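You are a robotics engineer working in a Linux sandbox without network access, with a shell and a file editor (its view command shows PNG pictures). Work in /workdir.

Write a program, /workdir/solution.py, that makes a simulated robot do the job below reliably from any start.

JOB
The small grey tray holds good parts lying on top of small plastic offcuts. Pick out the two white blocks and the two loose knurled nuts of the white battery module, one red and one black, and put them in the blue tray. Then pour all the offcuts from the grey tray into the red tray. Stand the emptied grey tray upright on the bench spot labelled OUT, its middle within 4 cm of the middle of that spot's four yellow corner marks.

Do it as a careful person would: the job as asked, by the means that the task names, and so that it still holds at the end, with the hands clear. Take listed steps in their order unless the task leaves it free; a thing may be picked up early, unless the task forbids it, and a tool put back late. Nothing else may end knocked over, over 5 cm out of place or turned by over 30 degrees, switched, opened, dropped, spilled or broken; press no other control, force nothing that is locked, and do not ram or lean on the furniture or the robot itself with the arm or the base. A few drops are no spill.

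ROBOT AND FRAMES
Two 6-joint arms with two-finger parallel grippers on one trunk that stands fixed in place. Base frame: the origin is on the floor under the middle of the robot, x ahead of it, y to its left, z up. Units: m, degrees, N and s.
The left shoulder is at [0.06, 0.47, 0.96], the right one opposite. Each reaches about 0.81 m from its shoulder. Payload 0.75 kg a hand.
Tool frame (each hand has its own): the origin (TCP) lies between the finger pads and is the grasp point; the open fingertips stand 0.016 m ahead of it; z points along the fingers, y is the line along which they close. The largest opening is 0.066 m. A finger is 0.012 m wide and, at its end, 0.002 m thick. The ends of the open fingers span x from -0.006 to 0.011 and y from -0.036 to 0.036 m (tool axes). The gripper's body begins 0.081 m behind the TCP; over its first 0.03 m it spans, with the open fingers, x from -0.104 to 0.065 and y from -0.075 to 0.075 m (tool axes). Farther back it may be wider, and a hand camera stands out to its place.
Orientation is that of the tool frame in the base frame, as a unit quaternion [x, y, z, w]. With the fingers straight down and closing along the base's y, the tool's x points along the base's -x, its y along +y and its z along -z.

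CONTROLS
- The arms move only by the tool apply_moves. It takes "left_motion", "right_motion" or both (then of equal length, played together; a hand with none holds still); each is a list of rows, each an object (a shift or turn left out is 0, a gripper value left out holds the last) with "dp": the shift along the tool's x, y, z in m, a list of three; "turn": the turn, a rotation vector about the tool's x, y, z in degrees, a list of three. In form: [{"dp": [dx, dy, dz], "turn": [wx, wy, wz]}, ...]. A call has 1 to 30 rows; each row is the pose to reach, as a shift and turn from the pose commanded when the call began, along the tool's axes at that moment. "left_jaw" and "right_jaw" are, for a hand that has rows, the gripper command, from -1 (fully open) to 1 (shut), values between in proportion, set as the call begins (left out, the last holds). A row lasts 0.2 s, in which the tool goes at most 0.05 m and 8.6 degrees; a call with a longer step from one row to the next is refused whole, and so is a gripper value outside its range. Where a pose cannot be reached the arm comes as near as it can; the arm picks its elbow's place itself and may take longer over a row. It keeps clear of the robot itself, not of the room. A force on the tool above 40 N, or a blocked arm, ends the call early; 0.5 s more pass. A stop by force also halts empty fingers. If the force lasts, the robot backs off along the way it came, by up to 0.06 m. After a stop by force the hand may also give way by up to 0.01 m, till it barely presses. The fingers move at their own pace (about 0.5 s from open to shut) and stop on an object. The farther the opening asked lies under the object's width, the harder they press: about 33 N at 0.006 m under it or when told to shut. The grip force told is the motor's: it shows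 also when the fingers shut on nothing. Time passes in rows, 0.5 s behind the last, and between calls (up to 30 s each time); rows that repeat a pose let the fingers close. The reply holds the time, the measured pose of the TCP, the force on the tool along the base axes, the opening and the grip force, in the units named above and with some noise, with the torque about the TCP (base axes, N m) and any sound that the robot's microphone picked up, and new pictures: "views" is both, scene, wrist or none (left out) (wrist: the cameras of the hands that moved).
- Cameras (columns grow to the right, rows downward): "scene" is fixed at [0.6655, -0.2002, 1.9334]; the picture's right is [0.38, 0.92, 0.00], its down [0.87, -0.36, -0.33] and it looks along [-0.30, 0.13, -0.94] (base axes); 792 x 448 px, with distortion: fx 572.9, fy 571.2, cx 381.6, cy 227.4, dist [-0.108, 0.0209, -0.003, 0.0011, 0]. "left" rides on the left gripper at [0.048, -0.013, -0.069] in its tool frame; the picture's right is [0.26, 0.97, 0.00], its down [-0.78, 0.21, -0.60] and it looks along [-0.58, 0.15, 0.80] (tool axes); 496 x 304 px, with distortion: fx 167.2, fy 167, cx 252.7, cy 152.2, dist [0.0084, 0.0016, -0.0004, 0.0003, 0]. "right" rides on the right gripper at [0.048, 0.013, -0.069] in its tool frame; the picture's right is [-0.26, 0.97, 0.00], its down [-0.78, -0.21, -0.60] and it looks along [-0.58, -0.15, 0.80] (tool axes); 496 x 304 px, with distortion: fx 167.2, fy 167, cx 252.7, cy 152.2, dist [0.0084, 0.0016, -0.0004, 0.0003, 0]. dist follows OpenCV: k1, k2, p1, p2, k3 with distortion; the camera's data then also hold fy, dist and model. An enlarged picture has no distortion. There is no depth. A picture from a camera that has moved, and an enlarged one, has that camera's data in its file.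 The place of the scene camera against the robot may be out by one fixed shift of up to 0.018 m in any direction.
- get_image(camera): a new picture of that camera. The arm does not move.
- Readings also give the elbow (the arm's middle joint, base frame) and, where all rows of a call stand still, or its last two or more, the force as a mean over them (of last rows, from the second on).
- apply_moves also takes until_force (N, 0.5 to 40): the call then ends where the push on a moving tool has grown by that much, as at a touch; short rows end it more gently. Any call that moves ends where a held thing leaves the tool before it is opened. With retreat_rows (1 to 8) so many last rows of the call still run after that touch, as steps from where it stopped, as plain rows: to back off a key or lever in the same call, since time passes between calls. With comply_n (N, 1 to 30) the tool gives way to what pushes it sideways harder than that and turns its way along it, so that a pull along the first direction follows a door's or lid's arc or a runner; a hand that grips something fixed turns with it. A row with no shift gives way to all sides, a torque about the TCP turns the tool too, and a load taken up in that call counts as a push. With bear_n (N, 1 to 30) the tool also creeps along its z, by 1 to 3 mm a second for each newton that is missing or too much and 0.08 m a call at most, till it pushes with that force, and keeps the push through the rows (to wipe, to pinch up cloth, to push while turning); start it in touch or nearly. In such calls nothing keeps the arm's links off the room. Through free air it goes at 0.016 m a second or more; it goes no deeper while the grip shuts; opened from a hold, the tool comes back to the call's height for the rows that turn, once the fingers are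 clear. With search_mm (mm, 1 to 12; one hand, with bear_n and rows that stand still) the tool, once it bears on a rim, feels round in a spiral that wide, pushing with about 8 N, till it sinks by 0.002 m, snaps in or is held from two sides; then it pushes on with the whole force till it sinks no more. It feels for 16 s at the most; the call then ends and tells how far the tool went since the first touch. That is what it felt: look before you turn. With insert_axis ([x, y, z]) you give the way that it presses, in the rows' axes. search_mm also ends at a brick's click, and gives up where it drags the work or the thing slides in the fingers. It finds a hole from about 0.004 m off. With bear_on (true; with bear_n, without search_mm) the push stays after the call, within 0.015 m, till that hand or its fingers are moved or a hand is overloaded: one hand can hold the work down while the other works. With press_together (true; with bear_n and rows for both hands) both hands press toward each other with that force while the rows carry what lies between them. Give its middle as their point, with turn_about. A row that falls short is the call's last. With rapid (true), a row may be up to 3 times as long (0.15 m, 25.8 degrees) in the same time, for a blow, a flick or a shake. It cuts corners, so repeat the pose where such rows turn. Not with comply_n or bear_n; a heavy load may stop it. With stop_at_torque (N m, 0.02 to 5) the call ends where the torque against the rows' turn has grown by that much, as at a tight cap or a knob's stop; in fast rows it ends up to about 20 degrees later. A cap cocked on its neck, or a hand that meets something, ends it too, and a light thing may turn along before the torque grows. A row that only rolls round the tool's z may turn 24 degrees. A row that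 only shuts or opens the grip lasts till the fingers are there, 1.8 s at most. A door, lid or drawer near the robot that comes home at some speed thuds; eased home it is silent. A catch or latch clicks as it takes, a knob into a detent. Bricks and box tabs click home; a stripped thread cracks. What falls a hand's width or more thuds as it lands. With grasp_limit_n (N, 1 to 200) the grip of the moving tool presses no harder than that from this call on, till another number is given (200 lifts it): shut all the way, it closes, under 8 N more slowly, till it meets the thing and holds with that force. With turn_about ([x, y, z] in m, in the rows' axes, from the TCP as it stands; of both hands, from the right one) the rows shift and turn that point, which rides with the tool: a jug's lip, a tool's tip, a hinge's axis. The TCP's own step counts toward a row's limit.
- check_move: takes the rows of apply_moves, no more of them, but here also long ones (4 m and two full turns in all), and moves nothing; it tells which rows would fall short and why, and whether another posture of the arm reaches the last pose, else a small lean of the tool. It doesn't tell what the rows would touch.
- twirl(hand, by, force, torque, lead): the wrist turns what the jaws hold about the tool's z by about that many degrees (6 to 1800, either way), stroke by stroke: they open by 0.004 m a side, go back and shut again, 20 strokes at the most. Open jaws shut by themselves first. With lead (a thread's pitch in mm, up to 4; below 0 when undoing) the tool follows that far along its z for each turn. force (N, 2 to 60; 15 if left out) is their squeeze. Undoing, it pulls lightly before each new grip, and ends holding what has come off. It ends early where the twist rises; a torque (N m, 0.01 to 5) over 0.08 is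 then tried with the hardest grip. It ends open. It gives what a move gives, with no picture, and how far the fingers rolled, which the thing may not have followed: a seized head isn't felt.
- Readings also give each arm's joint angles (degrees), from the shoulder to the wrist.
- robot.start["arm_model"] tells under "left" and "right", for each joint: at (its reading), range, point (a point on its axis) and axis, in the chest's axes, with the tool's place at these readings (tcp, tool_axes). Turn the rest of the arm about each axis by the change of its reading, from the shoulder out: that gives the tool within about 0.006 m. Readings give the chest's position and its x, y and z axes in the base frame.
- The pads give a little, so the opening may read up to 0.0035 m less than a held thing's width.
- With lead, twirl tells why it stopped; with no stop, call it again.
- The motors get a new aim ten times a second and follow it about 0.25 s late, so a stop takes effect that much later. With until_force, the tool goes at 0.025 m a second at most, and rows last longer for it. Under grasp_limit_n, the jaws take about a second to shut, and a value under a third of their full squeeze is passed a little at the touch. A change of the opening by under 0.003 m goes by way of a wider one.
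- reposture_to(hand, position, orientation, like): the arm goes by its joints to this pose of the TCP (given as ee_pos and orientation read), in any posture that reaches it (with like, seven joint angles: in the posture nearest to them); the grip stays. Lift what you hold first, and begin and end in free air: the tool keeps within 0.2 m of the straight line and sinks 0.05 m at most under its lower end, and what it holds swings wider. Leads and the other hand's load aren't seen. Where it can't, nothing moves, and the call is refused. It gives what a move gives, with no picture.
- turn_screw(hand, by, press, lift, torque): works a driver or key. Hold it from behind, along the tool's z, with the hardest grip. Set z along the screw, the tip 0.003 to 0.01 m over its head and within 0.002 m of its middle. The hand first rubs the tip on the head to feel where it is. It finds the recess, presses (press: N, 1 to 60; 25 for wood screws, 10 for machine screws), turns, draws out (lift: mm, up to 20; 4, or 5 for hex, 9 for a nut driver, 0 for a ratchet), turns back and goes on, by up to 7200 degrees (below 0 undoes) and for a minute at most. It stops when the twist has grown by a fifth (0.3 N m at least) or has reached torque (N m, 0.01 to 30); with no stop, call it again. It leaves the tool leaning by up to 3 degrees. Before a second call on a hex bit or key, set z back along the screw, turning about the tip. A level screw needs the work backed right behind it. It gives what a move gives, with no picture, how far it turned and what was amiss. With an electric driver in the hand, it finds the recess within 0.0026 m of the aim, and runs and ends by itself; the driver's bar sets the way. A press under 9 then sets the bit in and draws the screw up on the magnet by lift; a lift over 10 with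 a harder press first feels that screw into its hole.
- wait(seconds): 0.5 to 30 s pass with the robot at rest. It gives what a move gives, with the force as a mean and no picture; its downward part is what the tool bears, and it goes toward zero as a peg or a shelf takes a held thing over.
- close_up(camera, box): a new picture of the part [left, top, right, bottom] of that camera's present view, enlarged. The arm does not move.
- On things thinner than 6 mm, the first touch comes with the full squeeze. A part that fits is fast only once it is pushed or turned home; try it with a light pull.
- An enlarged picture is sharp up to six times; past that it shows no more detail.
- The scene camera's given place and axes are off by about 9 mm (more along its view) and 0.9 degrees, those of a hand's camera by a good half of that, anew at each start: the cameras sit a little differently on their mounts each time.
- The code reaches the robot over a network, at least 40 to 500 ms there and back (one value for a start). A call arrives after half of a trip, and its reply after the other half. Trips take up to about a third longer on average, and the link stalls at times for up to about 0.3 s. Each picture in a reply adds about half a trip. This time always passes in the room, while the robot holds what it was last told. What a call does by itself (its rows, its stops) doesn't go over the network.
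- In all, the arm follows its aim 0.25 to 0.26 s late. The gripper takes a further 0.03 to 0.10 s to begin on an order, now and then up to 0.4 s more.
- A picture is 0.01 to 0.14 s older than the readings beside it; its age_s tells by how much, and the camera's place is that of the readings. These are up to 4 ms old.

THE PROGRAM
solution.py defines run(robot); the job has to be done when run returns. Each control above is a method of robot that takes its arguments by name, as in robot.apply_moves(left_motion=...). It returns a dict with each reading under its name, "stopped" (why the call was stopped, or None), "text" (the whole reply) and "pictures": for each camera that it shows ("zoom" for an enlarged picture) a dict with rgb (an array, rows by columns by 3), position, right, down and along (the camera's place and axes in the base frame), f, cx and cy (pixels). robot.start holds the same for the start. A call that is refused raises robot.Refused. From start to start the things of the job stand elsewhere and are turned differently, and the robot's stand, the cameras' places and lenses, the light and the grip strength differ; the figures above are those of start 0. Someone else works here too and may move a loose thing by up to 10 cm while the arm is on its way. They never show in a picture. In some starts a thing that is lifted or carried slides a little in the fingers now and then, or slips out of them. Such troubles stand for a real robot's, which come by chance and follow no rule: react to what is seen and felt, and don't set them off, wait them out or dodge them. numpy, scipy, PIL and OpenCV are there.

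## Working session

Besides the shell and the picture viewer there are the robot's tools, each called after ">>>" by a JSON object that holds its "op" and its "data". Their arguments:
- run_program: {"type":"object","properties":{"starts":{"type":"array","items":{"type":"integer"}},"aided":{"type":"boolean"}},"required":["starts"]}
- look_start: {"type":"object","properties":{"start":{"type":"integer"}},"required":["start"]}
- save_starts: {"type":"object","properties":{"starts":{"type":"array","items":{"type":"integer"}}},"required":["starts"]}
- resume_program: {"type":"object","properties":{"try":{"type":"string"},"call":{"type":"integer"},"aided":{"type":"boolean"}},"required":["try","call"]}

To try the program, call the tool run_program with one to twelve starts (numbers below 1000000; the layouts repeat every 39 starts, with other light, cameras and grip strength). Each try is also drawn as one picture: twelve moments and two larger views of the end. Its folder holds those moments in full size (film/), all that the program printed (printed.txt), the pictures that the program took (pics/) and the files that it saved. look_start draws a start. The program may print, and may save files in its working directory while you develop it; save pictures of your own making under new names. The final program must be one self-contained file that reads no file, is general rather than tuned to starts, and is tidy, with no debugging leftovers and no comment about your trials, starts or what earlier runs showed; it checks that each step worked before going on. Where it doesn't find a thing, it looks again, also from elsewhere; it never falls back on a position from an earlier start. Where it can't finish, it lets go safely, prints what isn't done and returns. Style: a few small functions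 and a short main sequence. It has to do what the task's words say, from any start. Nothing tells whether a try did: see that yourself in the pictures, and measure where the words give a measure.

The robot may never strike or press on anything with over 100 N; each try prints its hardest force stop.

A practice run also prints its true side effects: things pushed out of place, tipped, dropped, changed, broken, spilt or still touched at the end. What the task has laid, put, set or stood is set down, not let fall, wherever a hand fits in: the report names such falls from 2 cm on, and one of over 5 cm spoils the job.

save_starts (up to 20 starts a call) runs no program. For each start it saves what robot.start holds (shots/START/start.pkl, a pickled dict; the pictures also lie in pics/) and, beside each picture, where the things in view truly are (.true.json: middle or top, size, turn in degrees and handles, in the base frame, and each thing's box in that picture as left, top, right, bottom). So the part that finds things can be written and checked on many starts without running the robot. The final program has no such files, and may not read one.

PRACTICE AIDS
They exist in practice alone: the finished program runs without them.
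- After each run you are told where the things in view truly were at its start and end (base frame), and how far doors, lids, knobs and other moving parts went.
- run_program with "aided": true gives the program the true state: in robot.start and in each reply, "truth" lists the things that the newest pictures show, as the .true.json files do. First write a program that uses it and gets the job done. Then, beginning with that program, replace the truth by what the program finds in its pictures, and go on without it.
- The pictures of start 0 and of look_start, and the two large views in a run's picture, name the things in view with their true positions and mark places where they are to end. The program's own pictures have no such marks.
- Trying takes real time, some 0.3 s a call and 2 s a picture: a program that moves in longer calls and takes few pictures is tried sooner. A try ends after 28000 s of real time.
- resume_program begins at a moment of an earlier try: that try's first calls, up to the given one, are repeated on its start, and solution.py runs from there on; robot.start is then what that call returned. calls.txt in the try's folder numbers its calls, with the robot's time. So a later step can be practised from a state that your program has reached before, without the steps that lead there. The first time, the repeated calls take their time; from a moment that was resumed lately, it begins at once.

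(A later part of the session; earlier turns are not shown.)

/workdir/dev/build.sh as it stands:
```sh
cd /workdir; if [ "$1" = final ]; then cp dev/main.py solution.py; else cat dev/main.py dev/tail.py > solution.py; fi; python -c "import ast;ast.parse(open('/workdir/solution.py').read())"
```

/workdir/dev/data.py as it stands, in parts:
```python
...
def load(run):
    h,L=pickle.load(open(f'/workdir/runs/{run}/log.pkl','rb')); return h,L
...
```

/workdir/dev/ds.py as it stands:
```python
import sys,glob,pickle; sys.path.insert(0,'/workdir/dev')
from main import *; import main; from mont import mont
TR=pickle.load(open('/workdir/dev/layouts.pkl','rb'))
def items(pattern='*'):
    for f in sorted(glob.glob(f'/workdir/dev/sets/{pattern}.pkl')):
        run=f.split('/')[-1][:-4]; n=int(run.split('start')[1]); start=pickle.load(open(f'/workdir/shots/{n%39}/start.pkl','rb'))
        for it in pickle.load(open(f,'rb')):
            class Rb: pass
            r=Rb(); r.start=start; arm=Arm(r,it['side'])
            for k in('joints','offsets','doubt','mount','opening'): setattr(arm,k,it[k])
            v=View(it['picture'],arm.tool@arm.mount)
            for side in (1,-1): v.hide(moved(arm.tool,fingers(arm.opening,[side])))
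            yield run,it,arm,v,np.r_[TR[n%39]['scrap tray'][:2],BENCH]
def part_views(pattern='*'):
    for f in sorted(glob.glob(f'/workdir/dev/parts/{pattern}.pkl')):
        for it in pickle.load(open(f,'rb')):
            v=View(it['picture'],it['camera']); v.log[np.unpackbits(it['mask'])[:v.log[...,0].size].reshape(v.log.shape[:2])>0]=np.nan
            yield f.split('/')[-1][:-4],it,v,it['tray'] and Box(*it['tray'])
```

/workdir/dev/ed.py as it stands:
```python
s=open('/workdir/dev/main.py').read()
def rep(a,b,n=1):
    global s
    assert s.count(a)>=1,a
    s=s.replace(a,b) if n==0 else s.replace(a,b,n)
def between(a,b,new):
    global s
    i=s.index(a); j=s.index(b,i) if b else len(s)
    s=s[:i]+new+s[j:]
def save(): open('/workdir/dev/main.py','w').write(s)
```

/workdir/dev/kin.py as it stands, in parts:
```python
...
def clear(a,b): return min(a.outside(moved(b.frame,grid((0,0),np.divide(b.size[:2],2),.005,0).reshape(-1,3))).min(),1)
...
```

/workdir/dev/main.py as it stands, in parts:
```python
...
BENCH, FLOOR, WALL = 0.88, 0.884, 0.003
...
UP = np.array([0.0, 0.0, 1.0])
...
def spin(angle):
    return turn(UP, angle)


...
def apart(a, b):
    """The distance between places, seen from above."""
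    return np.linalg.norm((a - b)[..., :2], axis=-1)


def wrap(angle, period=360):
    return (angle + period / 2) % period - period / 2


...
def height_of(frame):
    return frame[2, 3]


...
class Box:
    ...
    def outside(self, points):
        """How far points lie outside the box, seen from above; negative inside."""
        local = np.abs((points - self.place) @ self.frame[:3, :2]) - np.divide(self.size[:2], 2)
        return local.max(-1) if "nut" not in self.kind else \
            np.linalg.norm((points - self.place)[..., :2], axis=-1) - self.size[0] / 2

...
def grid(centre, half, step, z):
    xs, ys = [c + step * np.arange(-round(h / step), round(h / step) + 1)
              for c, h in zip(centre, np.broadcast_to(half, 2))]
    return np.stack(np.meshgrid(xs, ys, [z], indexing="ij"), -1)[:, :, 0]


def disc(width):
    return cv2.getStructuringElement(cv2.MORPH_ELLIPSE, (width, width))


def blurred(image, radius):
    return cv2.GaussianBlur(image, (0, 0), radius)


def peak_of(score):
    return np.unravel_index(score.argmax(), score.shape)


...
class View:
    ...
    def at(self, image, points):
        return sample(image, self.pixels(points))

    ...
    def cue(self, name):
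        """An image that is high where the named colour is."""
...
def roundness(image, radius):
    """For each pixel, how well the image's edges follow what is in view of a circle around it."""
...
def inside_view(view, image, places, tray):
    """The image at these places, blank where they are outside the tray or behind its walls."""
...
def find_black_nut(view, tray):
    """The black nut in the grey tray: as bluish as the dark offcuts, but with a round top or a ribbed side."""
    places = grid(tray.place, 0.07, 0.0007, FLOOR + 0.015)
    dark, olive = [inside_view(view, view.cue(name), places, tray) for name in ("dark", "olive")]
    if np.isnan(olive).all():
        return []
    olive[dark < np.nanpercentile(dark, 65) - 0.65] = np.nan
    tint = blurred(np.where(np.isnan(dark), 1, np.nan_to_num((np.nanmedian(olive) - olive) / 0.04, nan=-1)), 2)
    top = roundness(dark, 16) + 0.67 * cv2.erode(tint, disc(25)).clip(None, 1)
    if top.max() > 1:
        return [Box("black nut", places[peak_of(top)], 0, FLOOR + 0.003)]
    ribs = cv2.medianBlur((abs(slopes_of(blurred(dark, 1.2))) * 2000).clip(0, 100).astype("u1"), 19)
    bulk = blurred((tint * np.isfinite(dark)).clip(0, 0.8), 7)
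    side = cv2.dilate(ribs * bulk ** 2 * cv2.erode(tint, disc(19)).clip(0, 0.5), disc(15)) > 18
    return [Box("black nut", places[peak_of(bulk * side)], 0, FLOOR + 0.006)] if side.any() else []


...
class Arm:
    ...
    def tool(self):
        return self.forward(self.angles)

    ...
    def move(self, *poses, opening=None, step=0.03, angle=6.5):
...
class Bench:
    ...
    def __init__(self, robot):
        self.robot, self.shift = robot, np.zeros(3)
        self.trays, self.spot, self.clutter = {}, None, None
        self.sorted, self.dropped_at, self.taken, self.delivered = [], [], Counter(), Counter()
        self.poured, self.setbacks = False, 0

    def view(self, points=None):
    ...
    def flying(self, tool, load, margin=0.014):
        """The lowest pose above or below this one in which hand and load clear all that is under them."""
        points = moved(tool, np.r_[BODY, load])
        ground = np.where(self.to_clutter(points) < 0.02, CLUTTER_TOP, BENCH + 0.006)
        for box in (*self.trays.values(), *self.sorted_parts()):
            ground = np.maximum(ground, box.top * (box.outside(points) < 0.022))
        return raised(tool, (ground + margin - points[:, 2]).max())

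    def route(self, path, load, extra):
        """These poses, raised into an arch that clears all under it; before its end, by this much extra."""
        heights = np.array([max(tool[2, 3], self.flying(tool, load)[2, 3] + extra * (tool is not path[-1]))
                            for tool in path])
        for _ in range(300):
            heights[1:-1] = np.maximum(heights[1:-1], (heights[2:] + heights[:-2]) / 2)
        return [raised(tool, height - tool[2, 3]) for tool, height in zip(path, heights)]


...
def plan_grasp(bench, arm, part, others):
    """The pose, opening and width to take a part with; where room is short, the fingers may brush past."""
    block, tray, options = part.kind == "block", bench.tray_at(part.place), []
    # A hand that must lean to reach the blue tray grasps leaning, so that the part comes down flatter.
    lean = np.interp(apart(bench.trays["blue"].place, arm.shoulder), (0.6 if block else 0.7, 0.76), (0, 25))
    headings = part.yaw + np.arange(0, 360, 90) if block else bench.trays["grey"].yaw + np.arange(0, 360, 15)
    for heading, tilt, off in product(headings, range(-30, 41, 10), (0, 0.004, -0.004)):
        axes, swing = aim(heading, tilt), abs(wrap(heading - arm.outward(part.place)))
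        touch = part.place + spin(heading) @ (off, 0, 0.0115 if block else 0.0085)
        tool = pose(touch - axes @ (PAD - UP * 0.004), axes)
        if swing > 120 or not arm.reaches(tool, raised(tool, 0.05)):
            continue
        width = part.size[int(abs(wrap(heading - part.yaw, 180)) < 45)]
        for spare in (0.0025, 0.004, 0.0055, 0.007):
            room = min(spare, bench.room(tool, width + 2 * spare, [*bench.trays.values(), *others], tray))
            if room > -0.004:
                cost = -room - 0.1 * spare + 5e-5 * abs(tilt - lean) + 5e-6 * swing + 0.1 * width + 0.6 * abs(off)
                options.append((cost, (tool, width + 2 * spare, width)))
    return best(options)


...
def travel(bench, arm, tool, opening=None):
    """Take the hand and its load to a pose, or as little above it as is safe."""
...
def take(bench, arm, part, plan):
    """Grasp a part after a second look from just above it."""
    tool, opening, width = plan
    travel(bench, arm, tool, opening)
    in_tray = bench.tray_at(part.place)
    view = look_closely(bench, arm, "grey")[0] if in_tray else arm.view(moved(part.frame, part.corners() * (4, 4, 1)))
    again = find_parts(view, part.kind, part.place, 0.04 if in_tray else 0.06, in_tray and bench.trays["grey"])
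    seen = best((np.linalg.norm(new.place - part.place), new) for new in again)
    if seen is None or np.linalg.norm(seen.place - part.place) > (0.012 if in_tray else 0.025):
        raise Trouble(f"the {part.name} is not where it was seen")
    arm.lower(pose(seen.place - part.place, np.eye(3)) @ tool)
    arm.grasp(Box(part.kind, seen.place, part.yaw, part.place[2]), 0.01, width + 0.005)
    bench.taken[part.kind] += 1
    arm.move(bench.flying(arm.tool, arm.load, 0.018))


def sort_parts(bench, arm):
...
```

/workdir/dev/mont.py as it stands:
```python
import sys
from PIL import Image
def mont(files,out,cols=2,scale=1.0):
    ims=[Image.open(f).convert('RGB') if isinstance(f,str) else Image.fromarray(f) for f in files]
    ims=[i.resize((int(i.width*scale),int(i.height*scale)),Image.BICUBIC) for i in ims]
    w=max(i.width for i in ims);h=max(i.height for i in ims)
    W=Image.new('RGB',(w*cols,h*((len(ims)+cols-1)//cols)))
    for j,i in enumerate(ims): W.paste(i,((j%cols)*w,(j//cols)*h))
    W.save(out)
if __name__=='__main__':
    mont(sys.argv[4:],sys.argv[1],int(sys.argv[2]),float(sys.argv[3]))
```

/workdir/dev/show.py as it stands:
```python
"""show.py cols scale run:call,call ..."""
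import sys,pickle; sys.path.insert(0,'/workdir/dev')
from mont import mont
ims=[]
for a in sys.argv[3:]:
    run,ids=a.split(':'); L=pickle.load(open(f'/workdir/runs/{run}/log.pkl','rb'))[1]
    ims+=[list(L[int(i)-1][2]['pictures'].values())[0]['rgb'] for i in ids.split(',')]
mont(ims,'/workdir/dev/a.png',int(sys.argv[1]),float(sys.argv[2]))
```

View /workdir/dev/a.png

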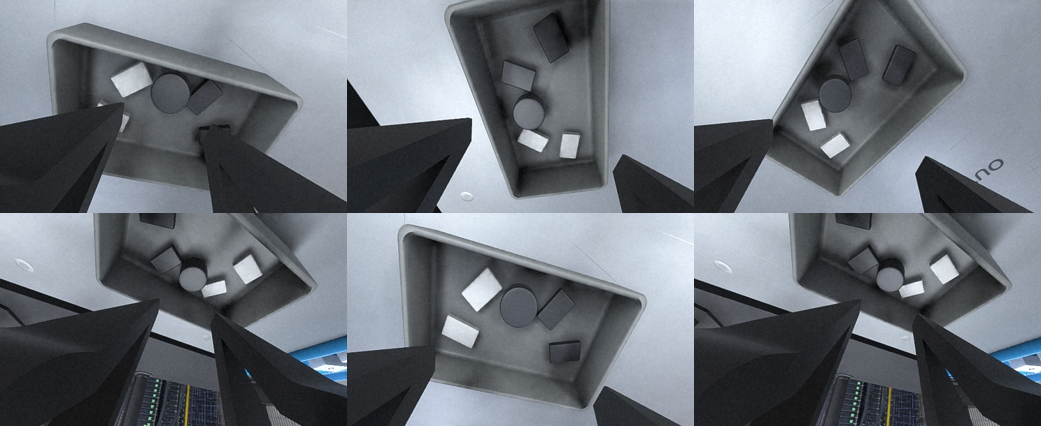

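```bash
cd /workdir; cat dev/collect2.py; cat dev/t42.py; ls dev/sets dev/parts | head -30; for s in 59 62; do grep -n "find_parts\|plan_grasp\|TROUBLE" runs/022_start$s/log.txt | cut -c1-150 | tail -12; done
```

```text
"""Gather the views that parts were searched in."""
import sys,glob,os,pickle; sys.path.insert(0,'/workdir/dev')
from replay import *
os.makedirs('dev/parts',exist_ok=True)
for d in sorted(glob.glob('runs/0[1-9]*_start*')):
    run=d.split('/')[1]; out=f'dev/parts/{run}.pkl'
    if os.path.exists(out) or not os.path.exists(d+'/log.pkl'): continue
    items={}; taken=[]
    def patch(M,r):
        fp=M.find_parts; tk=M.take
        def w(view,kind,centre,half,tray=None):
            items.setdefault(r.i,dict(i=r.i,picture=view.picture,camera=view.camera,mask=np.packbits(np.isnan(view.log[...,0])),tray=tray and (tray.kind,tray.place,tray.yaw),taken=list(taken),kinds=[],truth=r.log[r.i-1][2].get('truth'),centre=centre))['kinds'].append(kind)
            return fp(view,kind,centre,half,tray)
        def t(bench,arm,part,*a):
            o=tk(bench,arm,part,*a); taken.append(part.kind); return o
        def stop(*a): raise End
        M.find_parts=w; M.take=t; M.plan_pinch=stop; M.print=lambda *a:None
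    replay(run,None,patch); pickle.dump(list(items.values()),open(out,'wb')); print(run,len(items),end='; ')
from ds import *
np.set_printoptions(precision=2,suppress=True,linewidth=200)
D=[]
for run,it,v,tray in part_views():
    if not(tray and tray.kind=='grey') or len(it['taken'])<3: continue
    pl=grid(tray.place,.07,.0007,FLOOR+.015); d,o=[inside_view(v,v.cue(x),pl,tray) for x in('dark','olive')]
    side=None; pos=None
    if it.get('truth'):
        T=[t for t in it['truth'] if t['name']=='scrap tray'][0]; nuts=[t for t in it['truth'] if 'nut' in t['name'] and t['centre'][2]<.92 and tray.outside(np.array(t['centre']))<.012]
        if len(nuts)>1: continue
        if nuts: side=40<nuts[0]['tilt']<140; pos=tray.place+spin(wrap(tray.yaw-T['yaw'],180))@(np.array(nuts[0]['centre'])-T['centre'])
    D.append(dict(run=run,i=it['i'],d=d,o=o,side=side,dist=None if pos is None else apart(pl,pos),first=len(it['kinds'])>1))
pickle.dump(D,open('dev/nutviews.pkl','wb')); print(len(D),sum(bool(e['side']) for e in D))
dev/parts:
010_start1.pkl
011_start1.pkl
011_start3.pkl
012_start0.pkl
012_start13.pkl
012_start2.pkl
012_start38.pkl
012_start4.pkl
012_start7.pkl
013_start2.pkl
013_start38.pkl
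013_start39.pkl
013_start45.pkl
014_start2.pkl
014_start25.pkl
014_start29.pkl
014_start38.pkl
014_start39.pkl
014_start48.pkl
015_start40.pkl
015_start40.scene
015_start44.pkl
015_start44.scene
015_start47.pkl
015_start47.scene
015_start49.pkl
015_start49.scene
015_start50.pkl
015_start50.scene
346:#261 336s find_parts black nut[361.6 -59.6]-45 
351:#266 343s find_parts block[ 509.7 -155.8]63 block[ 482.6 -210.2]63 
352:#266 343s find_parts black nut[191.9 -99.2]87 
354:#268 345s find_parts black nut[191.3  45. ]87 
356:#270 348s find_parts block[ 484.1 -209.5]-45 block[ 499.1 -174.8]-12 
357:#270 348s find_parts black nut[ 537.3 -102.3]60 black nut[ 488.6 -187.2]61 black nut[ 515.4 -281.4]-18 
363:#274 352s find_parts block[ 379.6 -100.9]-56 
364:#274 352s find_parts red nut[ 333.  -107.8]-90 
365:#274 352s find_parts black nut[359.2 -62.9]-90 
370:#280 360s find_parts block[ 507.4 -173.7]63 block[ 483.8 -213.1]-27 
373:#284 366s find_parts block[ 517.7 -143.6]83 block[ 486.1 -213.7]-29 
374:#284 366s find_parts black nut[ 531.7 -289.4]-12 black nut[ 535.8 -338.7]0 
282:#233 360s find_parts black nut[427.7 -84.3]-53 
294:#246 379s find_parts block[504.3 -55.1]-51 
295:#246 379s find_parts red nut[467.6 -77. ]-90 
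296:#246 379s find_parts black nut[422.7 -86.8]-59 
301:#252 392s find_parts black nut[ 294.5 -252.9]-2 
303:#254 395s find_parts black nut[316.   19.6]88 
310:#260 402s find_parts block[502.4 -56.3]-52 
311:#260 402s find_parts red nut[468.2 -77.8]0 
312:#260 402s find_parts black nut[424.8 -86.5]-63 
324:#274 423s find_parts block[501.9 -57.9]-51 
325:#274 423s find_parts red nut[469.3 -77.2]0 
326:#274 423s find_parts black nut[427.5 -84.5]-54 
```

```bash
cd /workdir; cat dev/ds.py; cat dev/replay.py; for s in 59 62; do grep -n "fit_tray grey" runs/022_start$s/log.txt | cut -c1-50 | tail -8; done
```

```text
import sys,glob,pickle; sys.path.insert(0,'/workdir/dev')
from main import *; import main; from mont import mont
TR=pickle.load(open('/workdir/dev/layouts.pkl','rb'))
def items(pattern='*'):
    for f in sorted(glob.glob(f'/workdir/dev/sets/{pattern}.pkl')):
        run=f.split('/')[-1][:-4]; n=int(run.split('start')[1]); start=pickle.load(open(f'/workdir/shots/{n%39}/start.pkl','rb'))
        for it in pickle.load(open(f,'rb')):
            class Rb: pass
            r=Rb(); r.start=start; arm=Arm(r,it['side'])
            for k in('joints','offsets','doubt','mount','opening'): setattr(arm,k,it[k])
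            v=View(it['picture'],arm.tool@arm.mount)
            for side in (1,-1): v.hide(moved(arm.tool,fingers(arm.opening,[side])))
            yield run,it,arm,v,np.r_[TR[n%39]['scrap tray'][:2],BENCH]
def part_views(pattern='*'):
    for f in sorted(glob.glob(f'/workdir/dev/parts/{pattern}.pkl')):
        for it in pickle.load(open(f,'rb')):
            v=View(it['picture'],it['camera']); v.log[np.unpackbits(it['mask'])[:v.log[...,0].size].reshape(v.log.shape[:2])>0]=np.nan
            yield f.split('/')[-1][:-4],it,v,it['tray'] and Box(*it['tray'])
"""replay(run, upto): rerun a run's own solution.py on its logged replies; returns its globals and the live objects."""
import sys,pickle,types,numpy as np
class End(BaseException): pass
class Fake:
    class Refused(Exception): pass
    def __init__(s,run,upto=None):
        s.start,s.log=pickle.load(open(f'/workdir/runs/{run}/log.pkl','rb')); s.i=0; s.upto=upto or len(s.log)
    def __getattr__(s,n):
        def f(**k):
            if s.i>=s.upto: raise End
            name,_,o=s.log[s.i]; s.i+=1
            if name!=n: print('diverged at',s.i,name,n); raise End
            return o
        return f
def replay(run,upto=None,patch=None,src=None):
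    code=open(src or f'/workdir/runs/{run}/solution.py').read(); extra=code.split("print('calls', len(_LOG), 'clock', r.clock)")[-1] if "_LOG" in code else ""; code=code.split("# ---- development logging")[0]+extra.replace("def _run","def run").replace("_bx(g)","0")
    M=types.ModuleType('m'); exec(compile(code,'m','exec'),M.__dict__); live={}
    for c in('Bench','Arm'):
        def hook(cls):
            init=cls.__init__
            def w(self,*a): init(self,*a); live[getattr(self,'side','bench')]=self
            cls.__init__=w
        hook(getattr(M,c))
    r=Fake(run,upto)
    if patch: patch(M,r)
    try: M.run(r)
    except End: pass
    return M,live,r
314:#235 304s fit_tray grey[364.7 159.5]88 off [-0
315:#236 304s fit_tray grey[364.8 159.2]88 off [-0
331:#249 321s fit_tray grey[363.9 160. ]88 off [-0
332:#250 321s fit_tray grey[364.2 160.2]88 off [-0
348:#263 339s fit_tray grey[364.1 160.2]88 off [-0
349:#264 339s fit_tray grey[363.4 161.3]88 off [-0
367:#276 355s fit_tray grey[365.2 158.8]89 off [-0
368:#277 355s fit_tray grey[364.8 158.6]88 off [-0
284:#235 364s fit_tray grey[468.8 151.5]89 off [-1
285:#236 364s fit_tray grey[469.  151.9]89 off [-1
298:#249 387s fit_tray grey[468.7 151.7]89 off [-1
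299:#250 387s fit_tray grey[468.1 151.7]89 off [-0
314:#262 406s fit_tray grey[469.2 150.7]89 off [-0
315:#263 406s fit_tray grey[469.  150.8]89 off [-1
328:#276 427s fit_tray grey[468.7 151.2]89 off [-1
329:#277 427s fit_tray grey[468.9 151.5]89 off [-1
```

```bash
cd /workdir; python dev/collect2.py; python dev/show.py 3 0.7 022_start59:236,250,264 022_start62:236,250,263
```

```text
019_start38 16; 019_start49 13; 019_start50 13; 019_start53 13; 022_start55 28; 022_start59 76; 022_start60 25; 022_start61 62; 022_start62 78; 022_start63 22; 
```

View /workdir/dev/a.png

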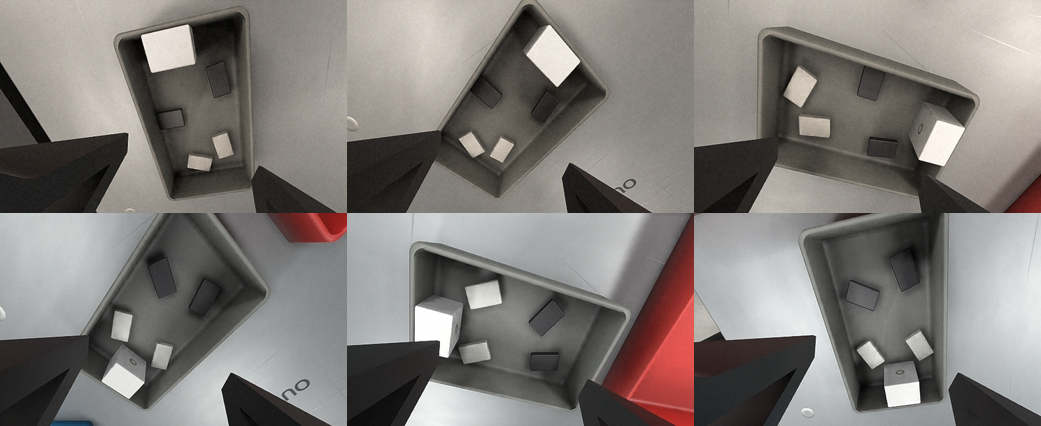

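```bash
cd /workdir; cat dev/t43.py; python dev/t42.py; cat > dev/t45.py <<'EOF'
from ds import *
np.set_printoptions(precision=2,suppress=True,linewidth=200)
D=pickle.load(open('dev/nutviews.pkl','rb'))
for e in D:
    if e['dist'] is None: continue
    d,o=e['d'],e['o']; m=e['dist']<.007
    if np.isnan(d[m]).all(): continue
    p=np.nanpercentile(d,65)
    if p-np.nanmedian(d[m])>0.3 : print(e['run'],e['i'],e['side'],'nut %.2f'%(p-np.nanmedian(d[m])),'white %.2f'%(p-np.nanpercentile(d,2)),'tint %.3f'%(np.nanmedian(o)-np.nanmedian(o[m])))
print(np.percentile([np.nanpercentile(e['d'],65)-np.nanpercentile(e['d'],2) for e in D],[0,2,5,25,50,75,100]))
EOF
python dev/t45.py
```

```text
from ds import *
from scipy import ndimage as ni
np.set_printoptions(precision=2,suppress=True,linewidth=220)
D=pickle.load(open('/workdir/dev/nutviews.pkl','rb'))
def score(e,k=19,sg=1.2,fd=19,cl=4,pw=2,mode='med'):
    dark,olive=e['d'],e['o'].copy(); olive[dark<np.nanpercentile(dark,65)-.65]=np.nan
    tint=np.where(np.isnan(dark),1,np.nan_to_num((np.nanmedian(olive)-olive)/.04,nan=-1)); bl=cv2.GaussianBlur(tint,(0,0),2)
    rnd=roundness(dark,16)+.67*cv2.erode(bl,disc(25)).clip(None,1)
    sl=abs(slopes_of(cv2.GaussianBlur(dark,(0,0),sg) if sg else dark))
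    if mode=='med': tex=cv2.medianBlur((sl*2000).clip(0,255).astype('u1'),k)/40
    elif mode=='mean': tex=cv2.blur((sl/.02).clip(0,cl),(k,k))
    elif mode=='min': tex=cv2.erode(cv2.blur(sl,(5,5)),disc(k))/.02
    else: tex=1
    body=cv2.GaussianBlur((bl*np.isfinite(dark)).clip(0,.8),(0,0),7)/.8
    return rnd,np.minimum(tex,cl)*body**pw*cv2.erode(bl,disc(fd)).clip(0,.5)*2
if __name__=='__main__':
 for kw in(dict(),dict(cl=2.5),dict(k=11,cl=2.5),dict(mode='mean',cl=1.5,k=13),dict(mode='mean',cl=1.5,k=13,sg=0),dict(mode='min',k=11),dict(mode='min',k=11,sg=0),dict(mode='min',k=15,sg=0),dict(mode=0,pw=1),dict(fd=21,cl=2),dict(fd=21,cl=1.5,mode='mean',k=13,sg=0,pw=3)):
    P=[];N=[];E=[];R=[];N2=[]
    for e in D:
        rnd,s=score(e,**kw)
        if e['side']:
            near=e['dist']<.012; P.append(s[near].max()); N2.append(s[~near].max()); E.append(e['dist'].ravel()[(s*near).argmax()]*1e3); R.append(rnd.max())
        else:
            pk=np.unravel_index(rnd.argmax(),s.shape); yy,xx=np.indices(s.shape); far=(np.hypot(yy-pk[0],xx-pk[1])>24)|(rnd.max()<1); N.append((s[far].max(),e['run'],e['i']))
    N.sort(); print(list(kw.values()),'pos',np.percentile(P,[0,10,25,50,90]),'other',np.percentile(N2,[50,90,100]),'err',np.percentile(E,[50,90,100]),'neg',np.percentile([n[0] for n in N],[50,90,97,100]),N[-1][1:])
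194 27
018_start57 106 False nut 0.34 white 1.01 tint 0.036
022_start60 94 False nut 0.30 white 0.91 tint 0.035
022_start61 92 False nut 0.40 white 1.03 tint 0.025
022_start61 109 False nut 0.64 white 1.16 tint 0.024
022_start61 128 False nut 0.77 white 1.30 tint 0.014
022_start61 139 False nut 0.77 white 1.30 tint 0.016
022_start61 148 False nut 0.64 white 1.16 tint 0.025
022_start61 167 False nut 0.77 white 1.30 tint 0.015
022_start61 178 False nut 0.78 white 1.31 tint 0.014
022_start61 187 False nut 0.58 white 1.16 tint 0.027
022_start61 206 False nut 0.78 white 1.31 tint 0.016
022_start61 217 False nut 0.78 white 1.32 tint 0.016
022_start61 226 False nut 0.62 white 1.16 tint 0.029
022_start61 229 False nut 0.82 white 0.98 tint 0.037
022_start61 246 False nut 0.78 white 1.30 tint 0.017
022_start61 257 False nut 0.77 white 1.31 tint 0.015
022_start61 266 False nut 0.58 white 1.15 tint 0.025
022_start63 92 False nut 0.32 white 0.98 tint 0.045
022_start63 112 False nut 0.44 white 1.06 tint 0.037
[0.78 0.86 0.92 1.   1.03 1.14 1.33]
```

```bash
cd /workdir/dev; cat > e8.py <<'EOF'
from ed import *
rep('''    olive[dark < np.nanpercentile(dark, 65) - 0.65] = np.nan
''','''    white, floor = np.nanpercentile(dark, (2, 65))
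    olive[floor - dark > np.clip(0.7 * (floor - white), 0.65, 0.9)] = np.nan
''')
between('''        """These poses, raised into an arch''','''        for _ in range(300):''','''        """These poses, raised into an arch that clears all under it, with an extra that fades near its end."""
        extras = [extra * min(1, apart(tool[:3, 3], path[-1][:3, 3]) / 0.1) for tool in path]
        heights = np.maximum([height_of(tool) for tool in path],
                             np.add([height_of(self.flying(tool, load)) for tool in path], extras))
''')
save()
EOF
cp main.py main_v6.py; python e8.py; cat > t46.py <<'EOF'
from ds import *
import importlib.util
sp=importlib.util.spec_from_file_location('old','/workdir/dev/main_v6.py'); old=importlib.util.module_from_spec(sp); sp.loader.exec_module(old)
C=Counter()
for run,it,v,tray in part_views():
    if not(tray and tray.kind=='grey') or 'black nut' not in it['kinds']: continue
    a,b=old.find_black_nut(v,tray),find_black_nut(v,tray); pos='?'
    if it.get('truth'):
        T=[t for t in it['truth'] if t['name']=='scrap tray'][0]; nuts=[t for t in it['truth'] if 'nut' in t['name'] and t['centre'][2]<.92 and tray.outside(np.array(t['centre']))<.012]
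        pos=[tray.place+spin(wrap(tray.yaw-T['yaw'],180))@(np.array(n['centre'])-T['centre']) for n in nuts]
    same=len(a)==len(b) and (not a or apart(a[0].place,b[0].place)<.002); C[same]+=1
    f=lambda r:None if not r else '?' if pos=='?' else round(min([apart(r[0].place,p) for p in pos],default=1)*1e3,1)
    if not same or (pos!='?' and len(it['taken'])>=3 and ((f(b) or 0)>6 or (pos and not b))): print(run,it['i'],len(it['taken']),'old',f(a),'new',f(b),len(pos))
print(C)
EOF
python t46.py; cat k_none.txt
```

```text
022_start60 129 3 old 11.9 new 11.9 1
022_start60 131 3 old 11.9 new 11.9 1
022_start61 109 3 old None new None 1
022_start61 128 3 old None new None 1
022_start61 139 3 old None new None 1
022_start61 148 3 old None new 0.2 1
022_start61 167 3 old None new None 1
022_start61 178 3 old None new None 1
022_start61 187 3 old None new 0.3 1
022_start61 206 3 old None new None 1
022_start61 217 3 old None new None 1
022_start61 226 3 old 45.7 new 0.3 1
022_start61 229 3 old 38.9 new 38.3 1
022_start61 246 3 old None new None 1
022_start61 257 3 old None new None 1
022_start61 266 3 old None new 0.3 1
Counter({np.True_: 370, False: 4})
.......................................
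```

```bash
cd /workdir/dev; cat > t47.py <<'EOF'
from ds import *
ims=[]
for run,it,v,tray in part_views('022_start61'):
    if it['i'] not in (109,128,229,92): continue
    places = grid(tray.place, 0.07, 0.0007, FLOOR + 0.015)
    dark, olive = [inside_view(v, v.cue(name), places, tray) for name in ("dark", "olive")]
    white, floor = np.nanpercentile(dark, (2, 65))
    olive[floor - dark > np.clip(0.7 * (floor - white), 0.65, 0.9)] = np.nan
    tint = blurred(np.where(np.isnan(dark), 1, np.nan_to_num((np.nanmedian(olive) - olive) / 0.04, nan=-1)), 2)
    r=roundness(dark, 16); e=cv2.erode(tint, disc(25)).clip(None, 1); pk=peak_of(r); print(it['i'],r.max(),e[pk],tint[pk],(r+.67*e).max())
    g=lambda a,lo,hi:np.repeat((np.nan_to_num((a-lo)/(hi-lo)).clip(0,1)*255).astype('u1')[...,None],3,2)
    ims+=[g(-dark,3.5,5.6),g(tint,-1,1.5),g(r,0,1)]
mont(ims,'/workdir/dev/a.png',6,0.9)
EOF
python t47.py
```

```text
92 0.80708903 0.45244816 0.55176026 1.1102293
109 0.7422006 0.37707752 0.61715883 0.9948425
128 0.79376066 0.21334733 0.292511 0.9367034
229 0.36882406 -0.9999624 -0.116563916 0.67
```

View /workdir/dev/a.png

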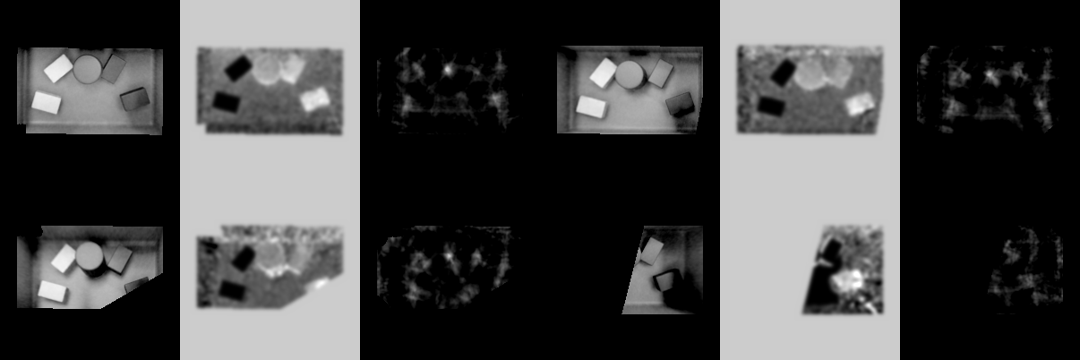

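```bash
cd /workdir/dev; cat > t48.py <<'EOF'
from ds import *
np.set_printoptions(precision=2,suppress=True,linewidth=200)
D=[]
for run,it,v,tray in part_views():
    if not(tray and tray.kind=='grey'): continue
    places = grid(tray.place, 0.07, 0.0007, FLOOR + 0.015)
    dark, olive = [inside_view(v, v.cue(name), places, tray) for name in ("dark", "olive")]
    white, floor = np.nanpercentile(dark, (2, 65))
    olive[floor - dark > np.clip(0.7 * (floor - white), 0.65, 0.9)] = np.nan
    tint = blurred(np.where(np.isnan(dark), 1, np.nan_to_num((np.nanmedian(olive) - olive) / 0.04, nan=-1)), 2)
    r=roundness(dark, 16); e=cv2.erode(tint, disc(25)).clip(None, 1); side=False
    if it.get('truth'):
        T=[t for t in it['truth'] if t['name']=='scrap tray'][0]; nuts=[t for t in it['truth'] if 'nut' in t['name'] and t['centre'][2]<.92 and tray.outside(np.array(t['centre']))<.012]
        pos=[tray.place+spin(wrap(tray.yaw-T['yaw'],180))@(np.array(n['centre'])-T['centre']) for n in nuts]
        if len(pos)==2:
            red=np.nan_to_num(v.at(v.cue('red'),np.array([[p+UP*.015 for p in pos]])))[0]; k=int(red.argmin()); pos=[pos[k]]; nuts=[nuts[k]]
        if pos: side=40<nuts[0]['tilt']<140
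    else:
        s=r+.67*e; pos=[places[peak_of(s)]] if s.max()>1 else None
    if pos is None: continue
    d=apart(places,pos[0]) if pos else np.ones(r.shape)
    D.append((run,it['i'],r.astype('f2'),e.astype('f2'),d.astype('f2'),side,'black nut' in it['kinds'],len(it['taken'])))
pickle.dump(D,open('t48.pkl','wb'))
for w,cap in((.67,1),(.5,1),(.4,1),(.67,.6),(.8,.5),(1,.4),(1.3,.3)):
    P=[];N=[]
    for run,i,r,e,d,side,asked,n in D:
        s=r+w*e.clip(None,cap)
        if not side and (d<.005).any() and asked and n>=3: P.append(s[d<.005].max())
        N.append((s[d>(.014 if side else .008)].max(),run,i,n))
    N.sort(); print(w,cap,'pos',len(P),np.sort(P)[[0,1,2,3,5,8,12,20]],'neg',np.array([n[0] for n in N])[[-1,-2,-3,-5,-10,-20]],N[-1][1:])
EOF
python t48.py
```

```text
0.67 1 pos 118 [0.6  0.92 0.92 0.93 0.94 1.   1.02 1.15] neg [1.41 0.93 0.9  0.83 0.75 0.69] ('018_start60', 92, 2)
0.5 1 pos 118 [0.45 0.87 0.88 0.88 0.89 0.91 0.93 1.01] neg [1.25 0.77 0.75 0.73 0.68 0.62] ('018_start60', 92, 2)
0.4 1 pos 118 [0.36 0.78 0.79 0.79 0.86 0.88 0.9  0.95] neg [1.15 0.71 0.7  0.68 0.65 0.6 ] ('018_start60', 92, 2)
0.67 0.6 pos 118 [0.4  0.79 0.8  0.81 0.92 0.94 1.   1.03] neg [1.18 0.84 0.76 0.74 0.72 0.66] ('018_start60', 92, 2)
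0.8 0.5 pos 118 [0.4  0.79 0.79 0.81 0.95 0.96 1.03 1.07] neg [1.18 0.84 0.79 0.76 0.73 0.69] ('018_start60', 92, 2)
1 0.4 pos 118 [0.4  0.79 0.79 0.81 0.98 1.01 1.03 1.1 ] neg [1.18 0.84 0.83 0.8  0.76 0.73] ('018_start60', 92, 2)
1.3 0.3 pos 118 [0.39 0.78 0.78 0.8  1.02 1.04 1.07 1.1 ] neg [1.17 0.91 0.89 0.85 0.82 0.78] ('018_start60', 92, 2)
```

```bash
cd /workdir/dev; cat > e8.py <<'EOF'
from ed import *
rep('''    top = roundness(dark, 16) + 0.67 * cv2.erode(tint, disc(25)).clip(None, 1)
    if top.max() > 1:''','''    top = roundness(dark, 16) + 0.5 * cv2.erode(tint, disc(25)).clip(None, 1)
    if top.max() > 0.82:''')
rep('''        self.poured, self.setbacks = False, 0
''','''        self.poured, self.setbacks, self.failed_grasps = False, 0, []
''')
rep('''        for spare in (0.0025, 0.004, 0.0055, 0.007):
''','''        failures = sum(failed[:3, 1] @ tool[:3, 1] > 0.9 for failed in bench.failed_grasps)
        cost = 5e-5 * abs(tilt - lean) + 5e-6 * swing + 0.1 * width + 0.6 * abs(off) + 0.002 * failures
        for spare in (0.0025, 0.004, 0.0055, 0.007):
''')
rep('''                cost = -room - 0.1 * spare + 5e-5 * abs(tilt - lean) + 5e-6 * swing + 0.1 * width + 0.6 * abs(off)
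                options.append((cost, (tool, width + 2 * spare, width)))
''','''                options.append((cost - room - 0.1 * spare, (tool, width + 2 * spare, width)))
''')
rep('''    tool, opening, width = plan
    travel(bench, arm, tool, opening)
''','''    tool, opening, width = plan
    bench.failed_grasps.append(tool)
    travel(bench, arm, tool, opening)
''')
rep('''    arm.move(bench.flying(arm.tool, arm.load, 0.018))
''','''    arm.move(bench.flying(arm.tool, arm.load, 0.018))
    bench.failed_grasps.clear()
''')
save()
EOF
python e8.py; python t46.py; cd ..; sh dev/build.sh
```

```text
016_start53 94 3 old ? new ? 1
018_start55 34 0 old 2.1 new 2.9 2
018_start60 252 3 old 1.1 new 4.8 1
022_start60 129 3 old 11.9 new 11.9 1
022_start60 131 3 old 11.9 new 11.9 1
022_start61 16 0 old None new 1.5 2
022_start61 109 3 old None new 0.2 1
022_start61 128 3 old None new 0.8 1
022_start61 139 3 old None new 0.8 1
022_start61 148 3 old None new 0.2 1
022_start61 167 3 old None new 0.8 1
022_start61 178 3 old None new 1.5 1
022_start61 187 3 old None new 0.3 1
022_start61 206 3 old None new 0.8 1
022_start61 217 3 old None new 0.9 1
022_start61 226 3 old 45.7 new 0.3 1
022_start61 229 3 old 38.9 new 38.3 1
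022_start61 246 3 old None new 0.9 1
022_start61 257 3 old None new 0.8 1
022_start61 266 3 old None new 0.3 1
Counter({np.True_: 357, np.False_: 17})
```

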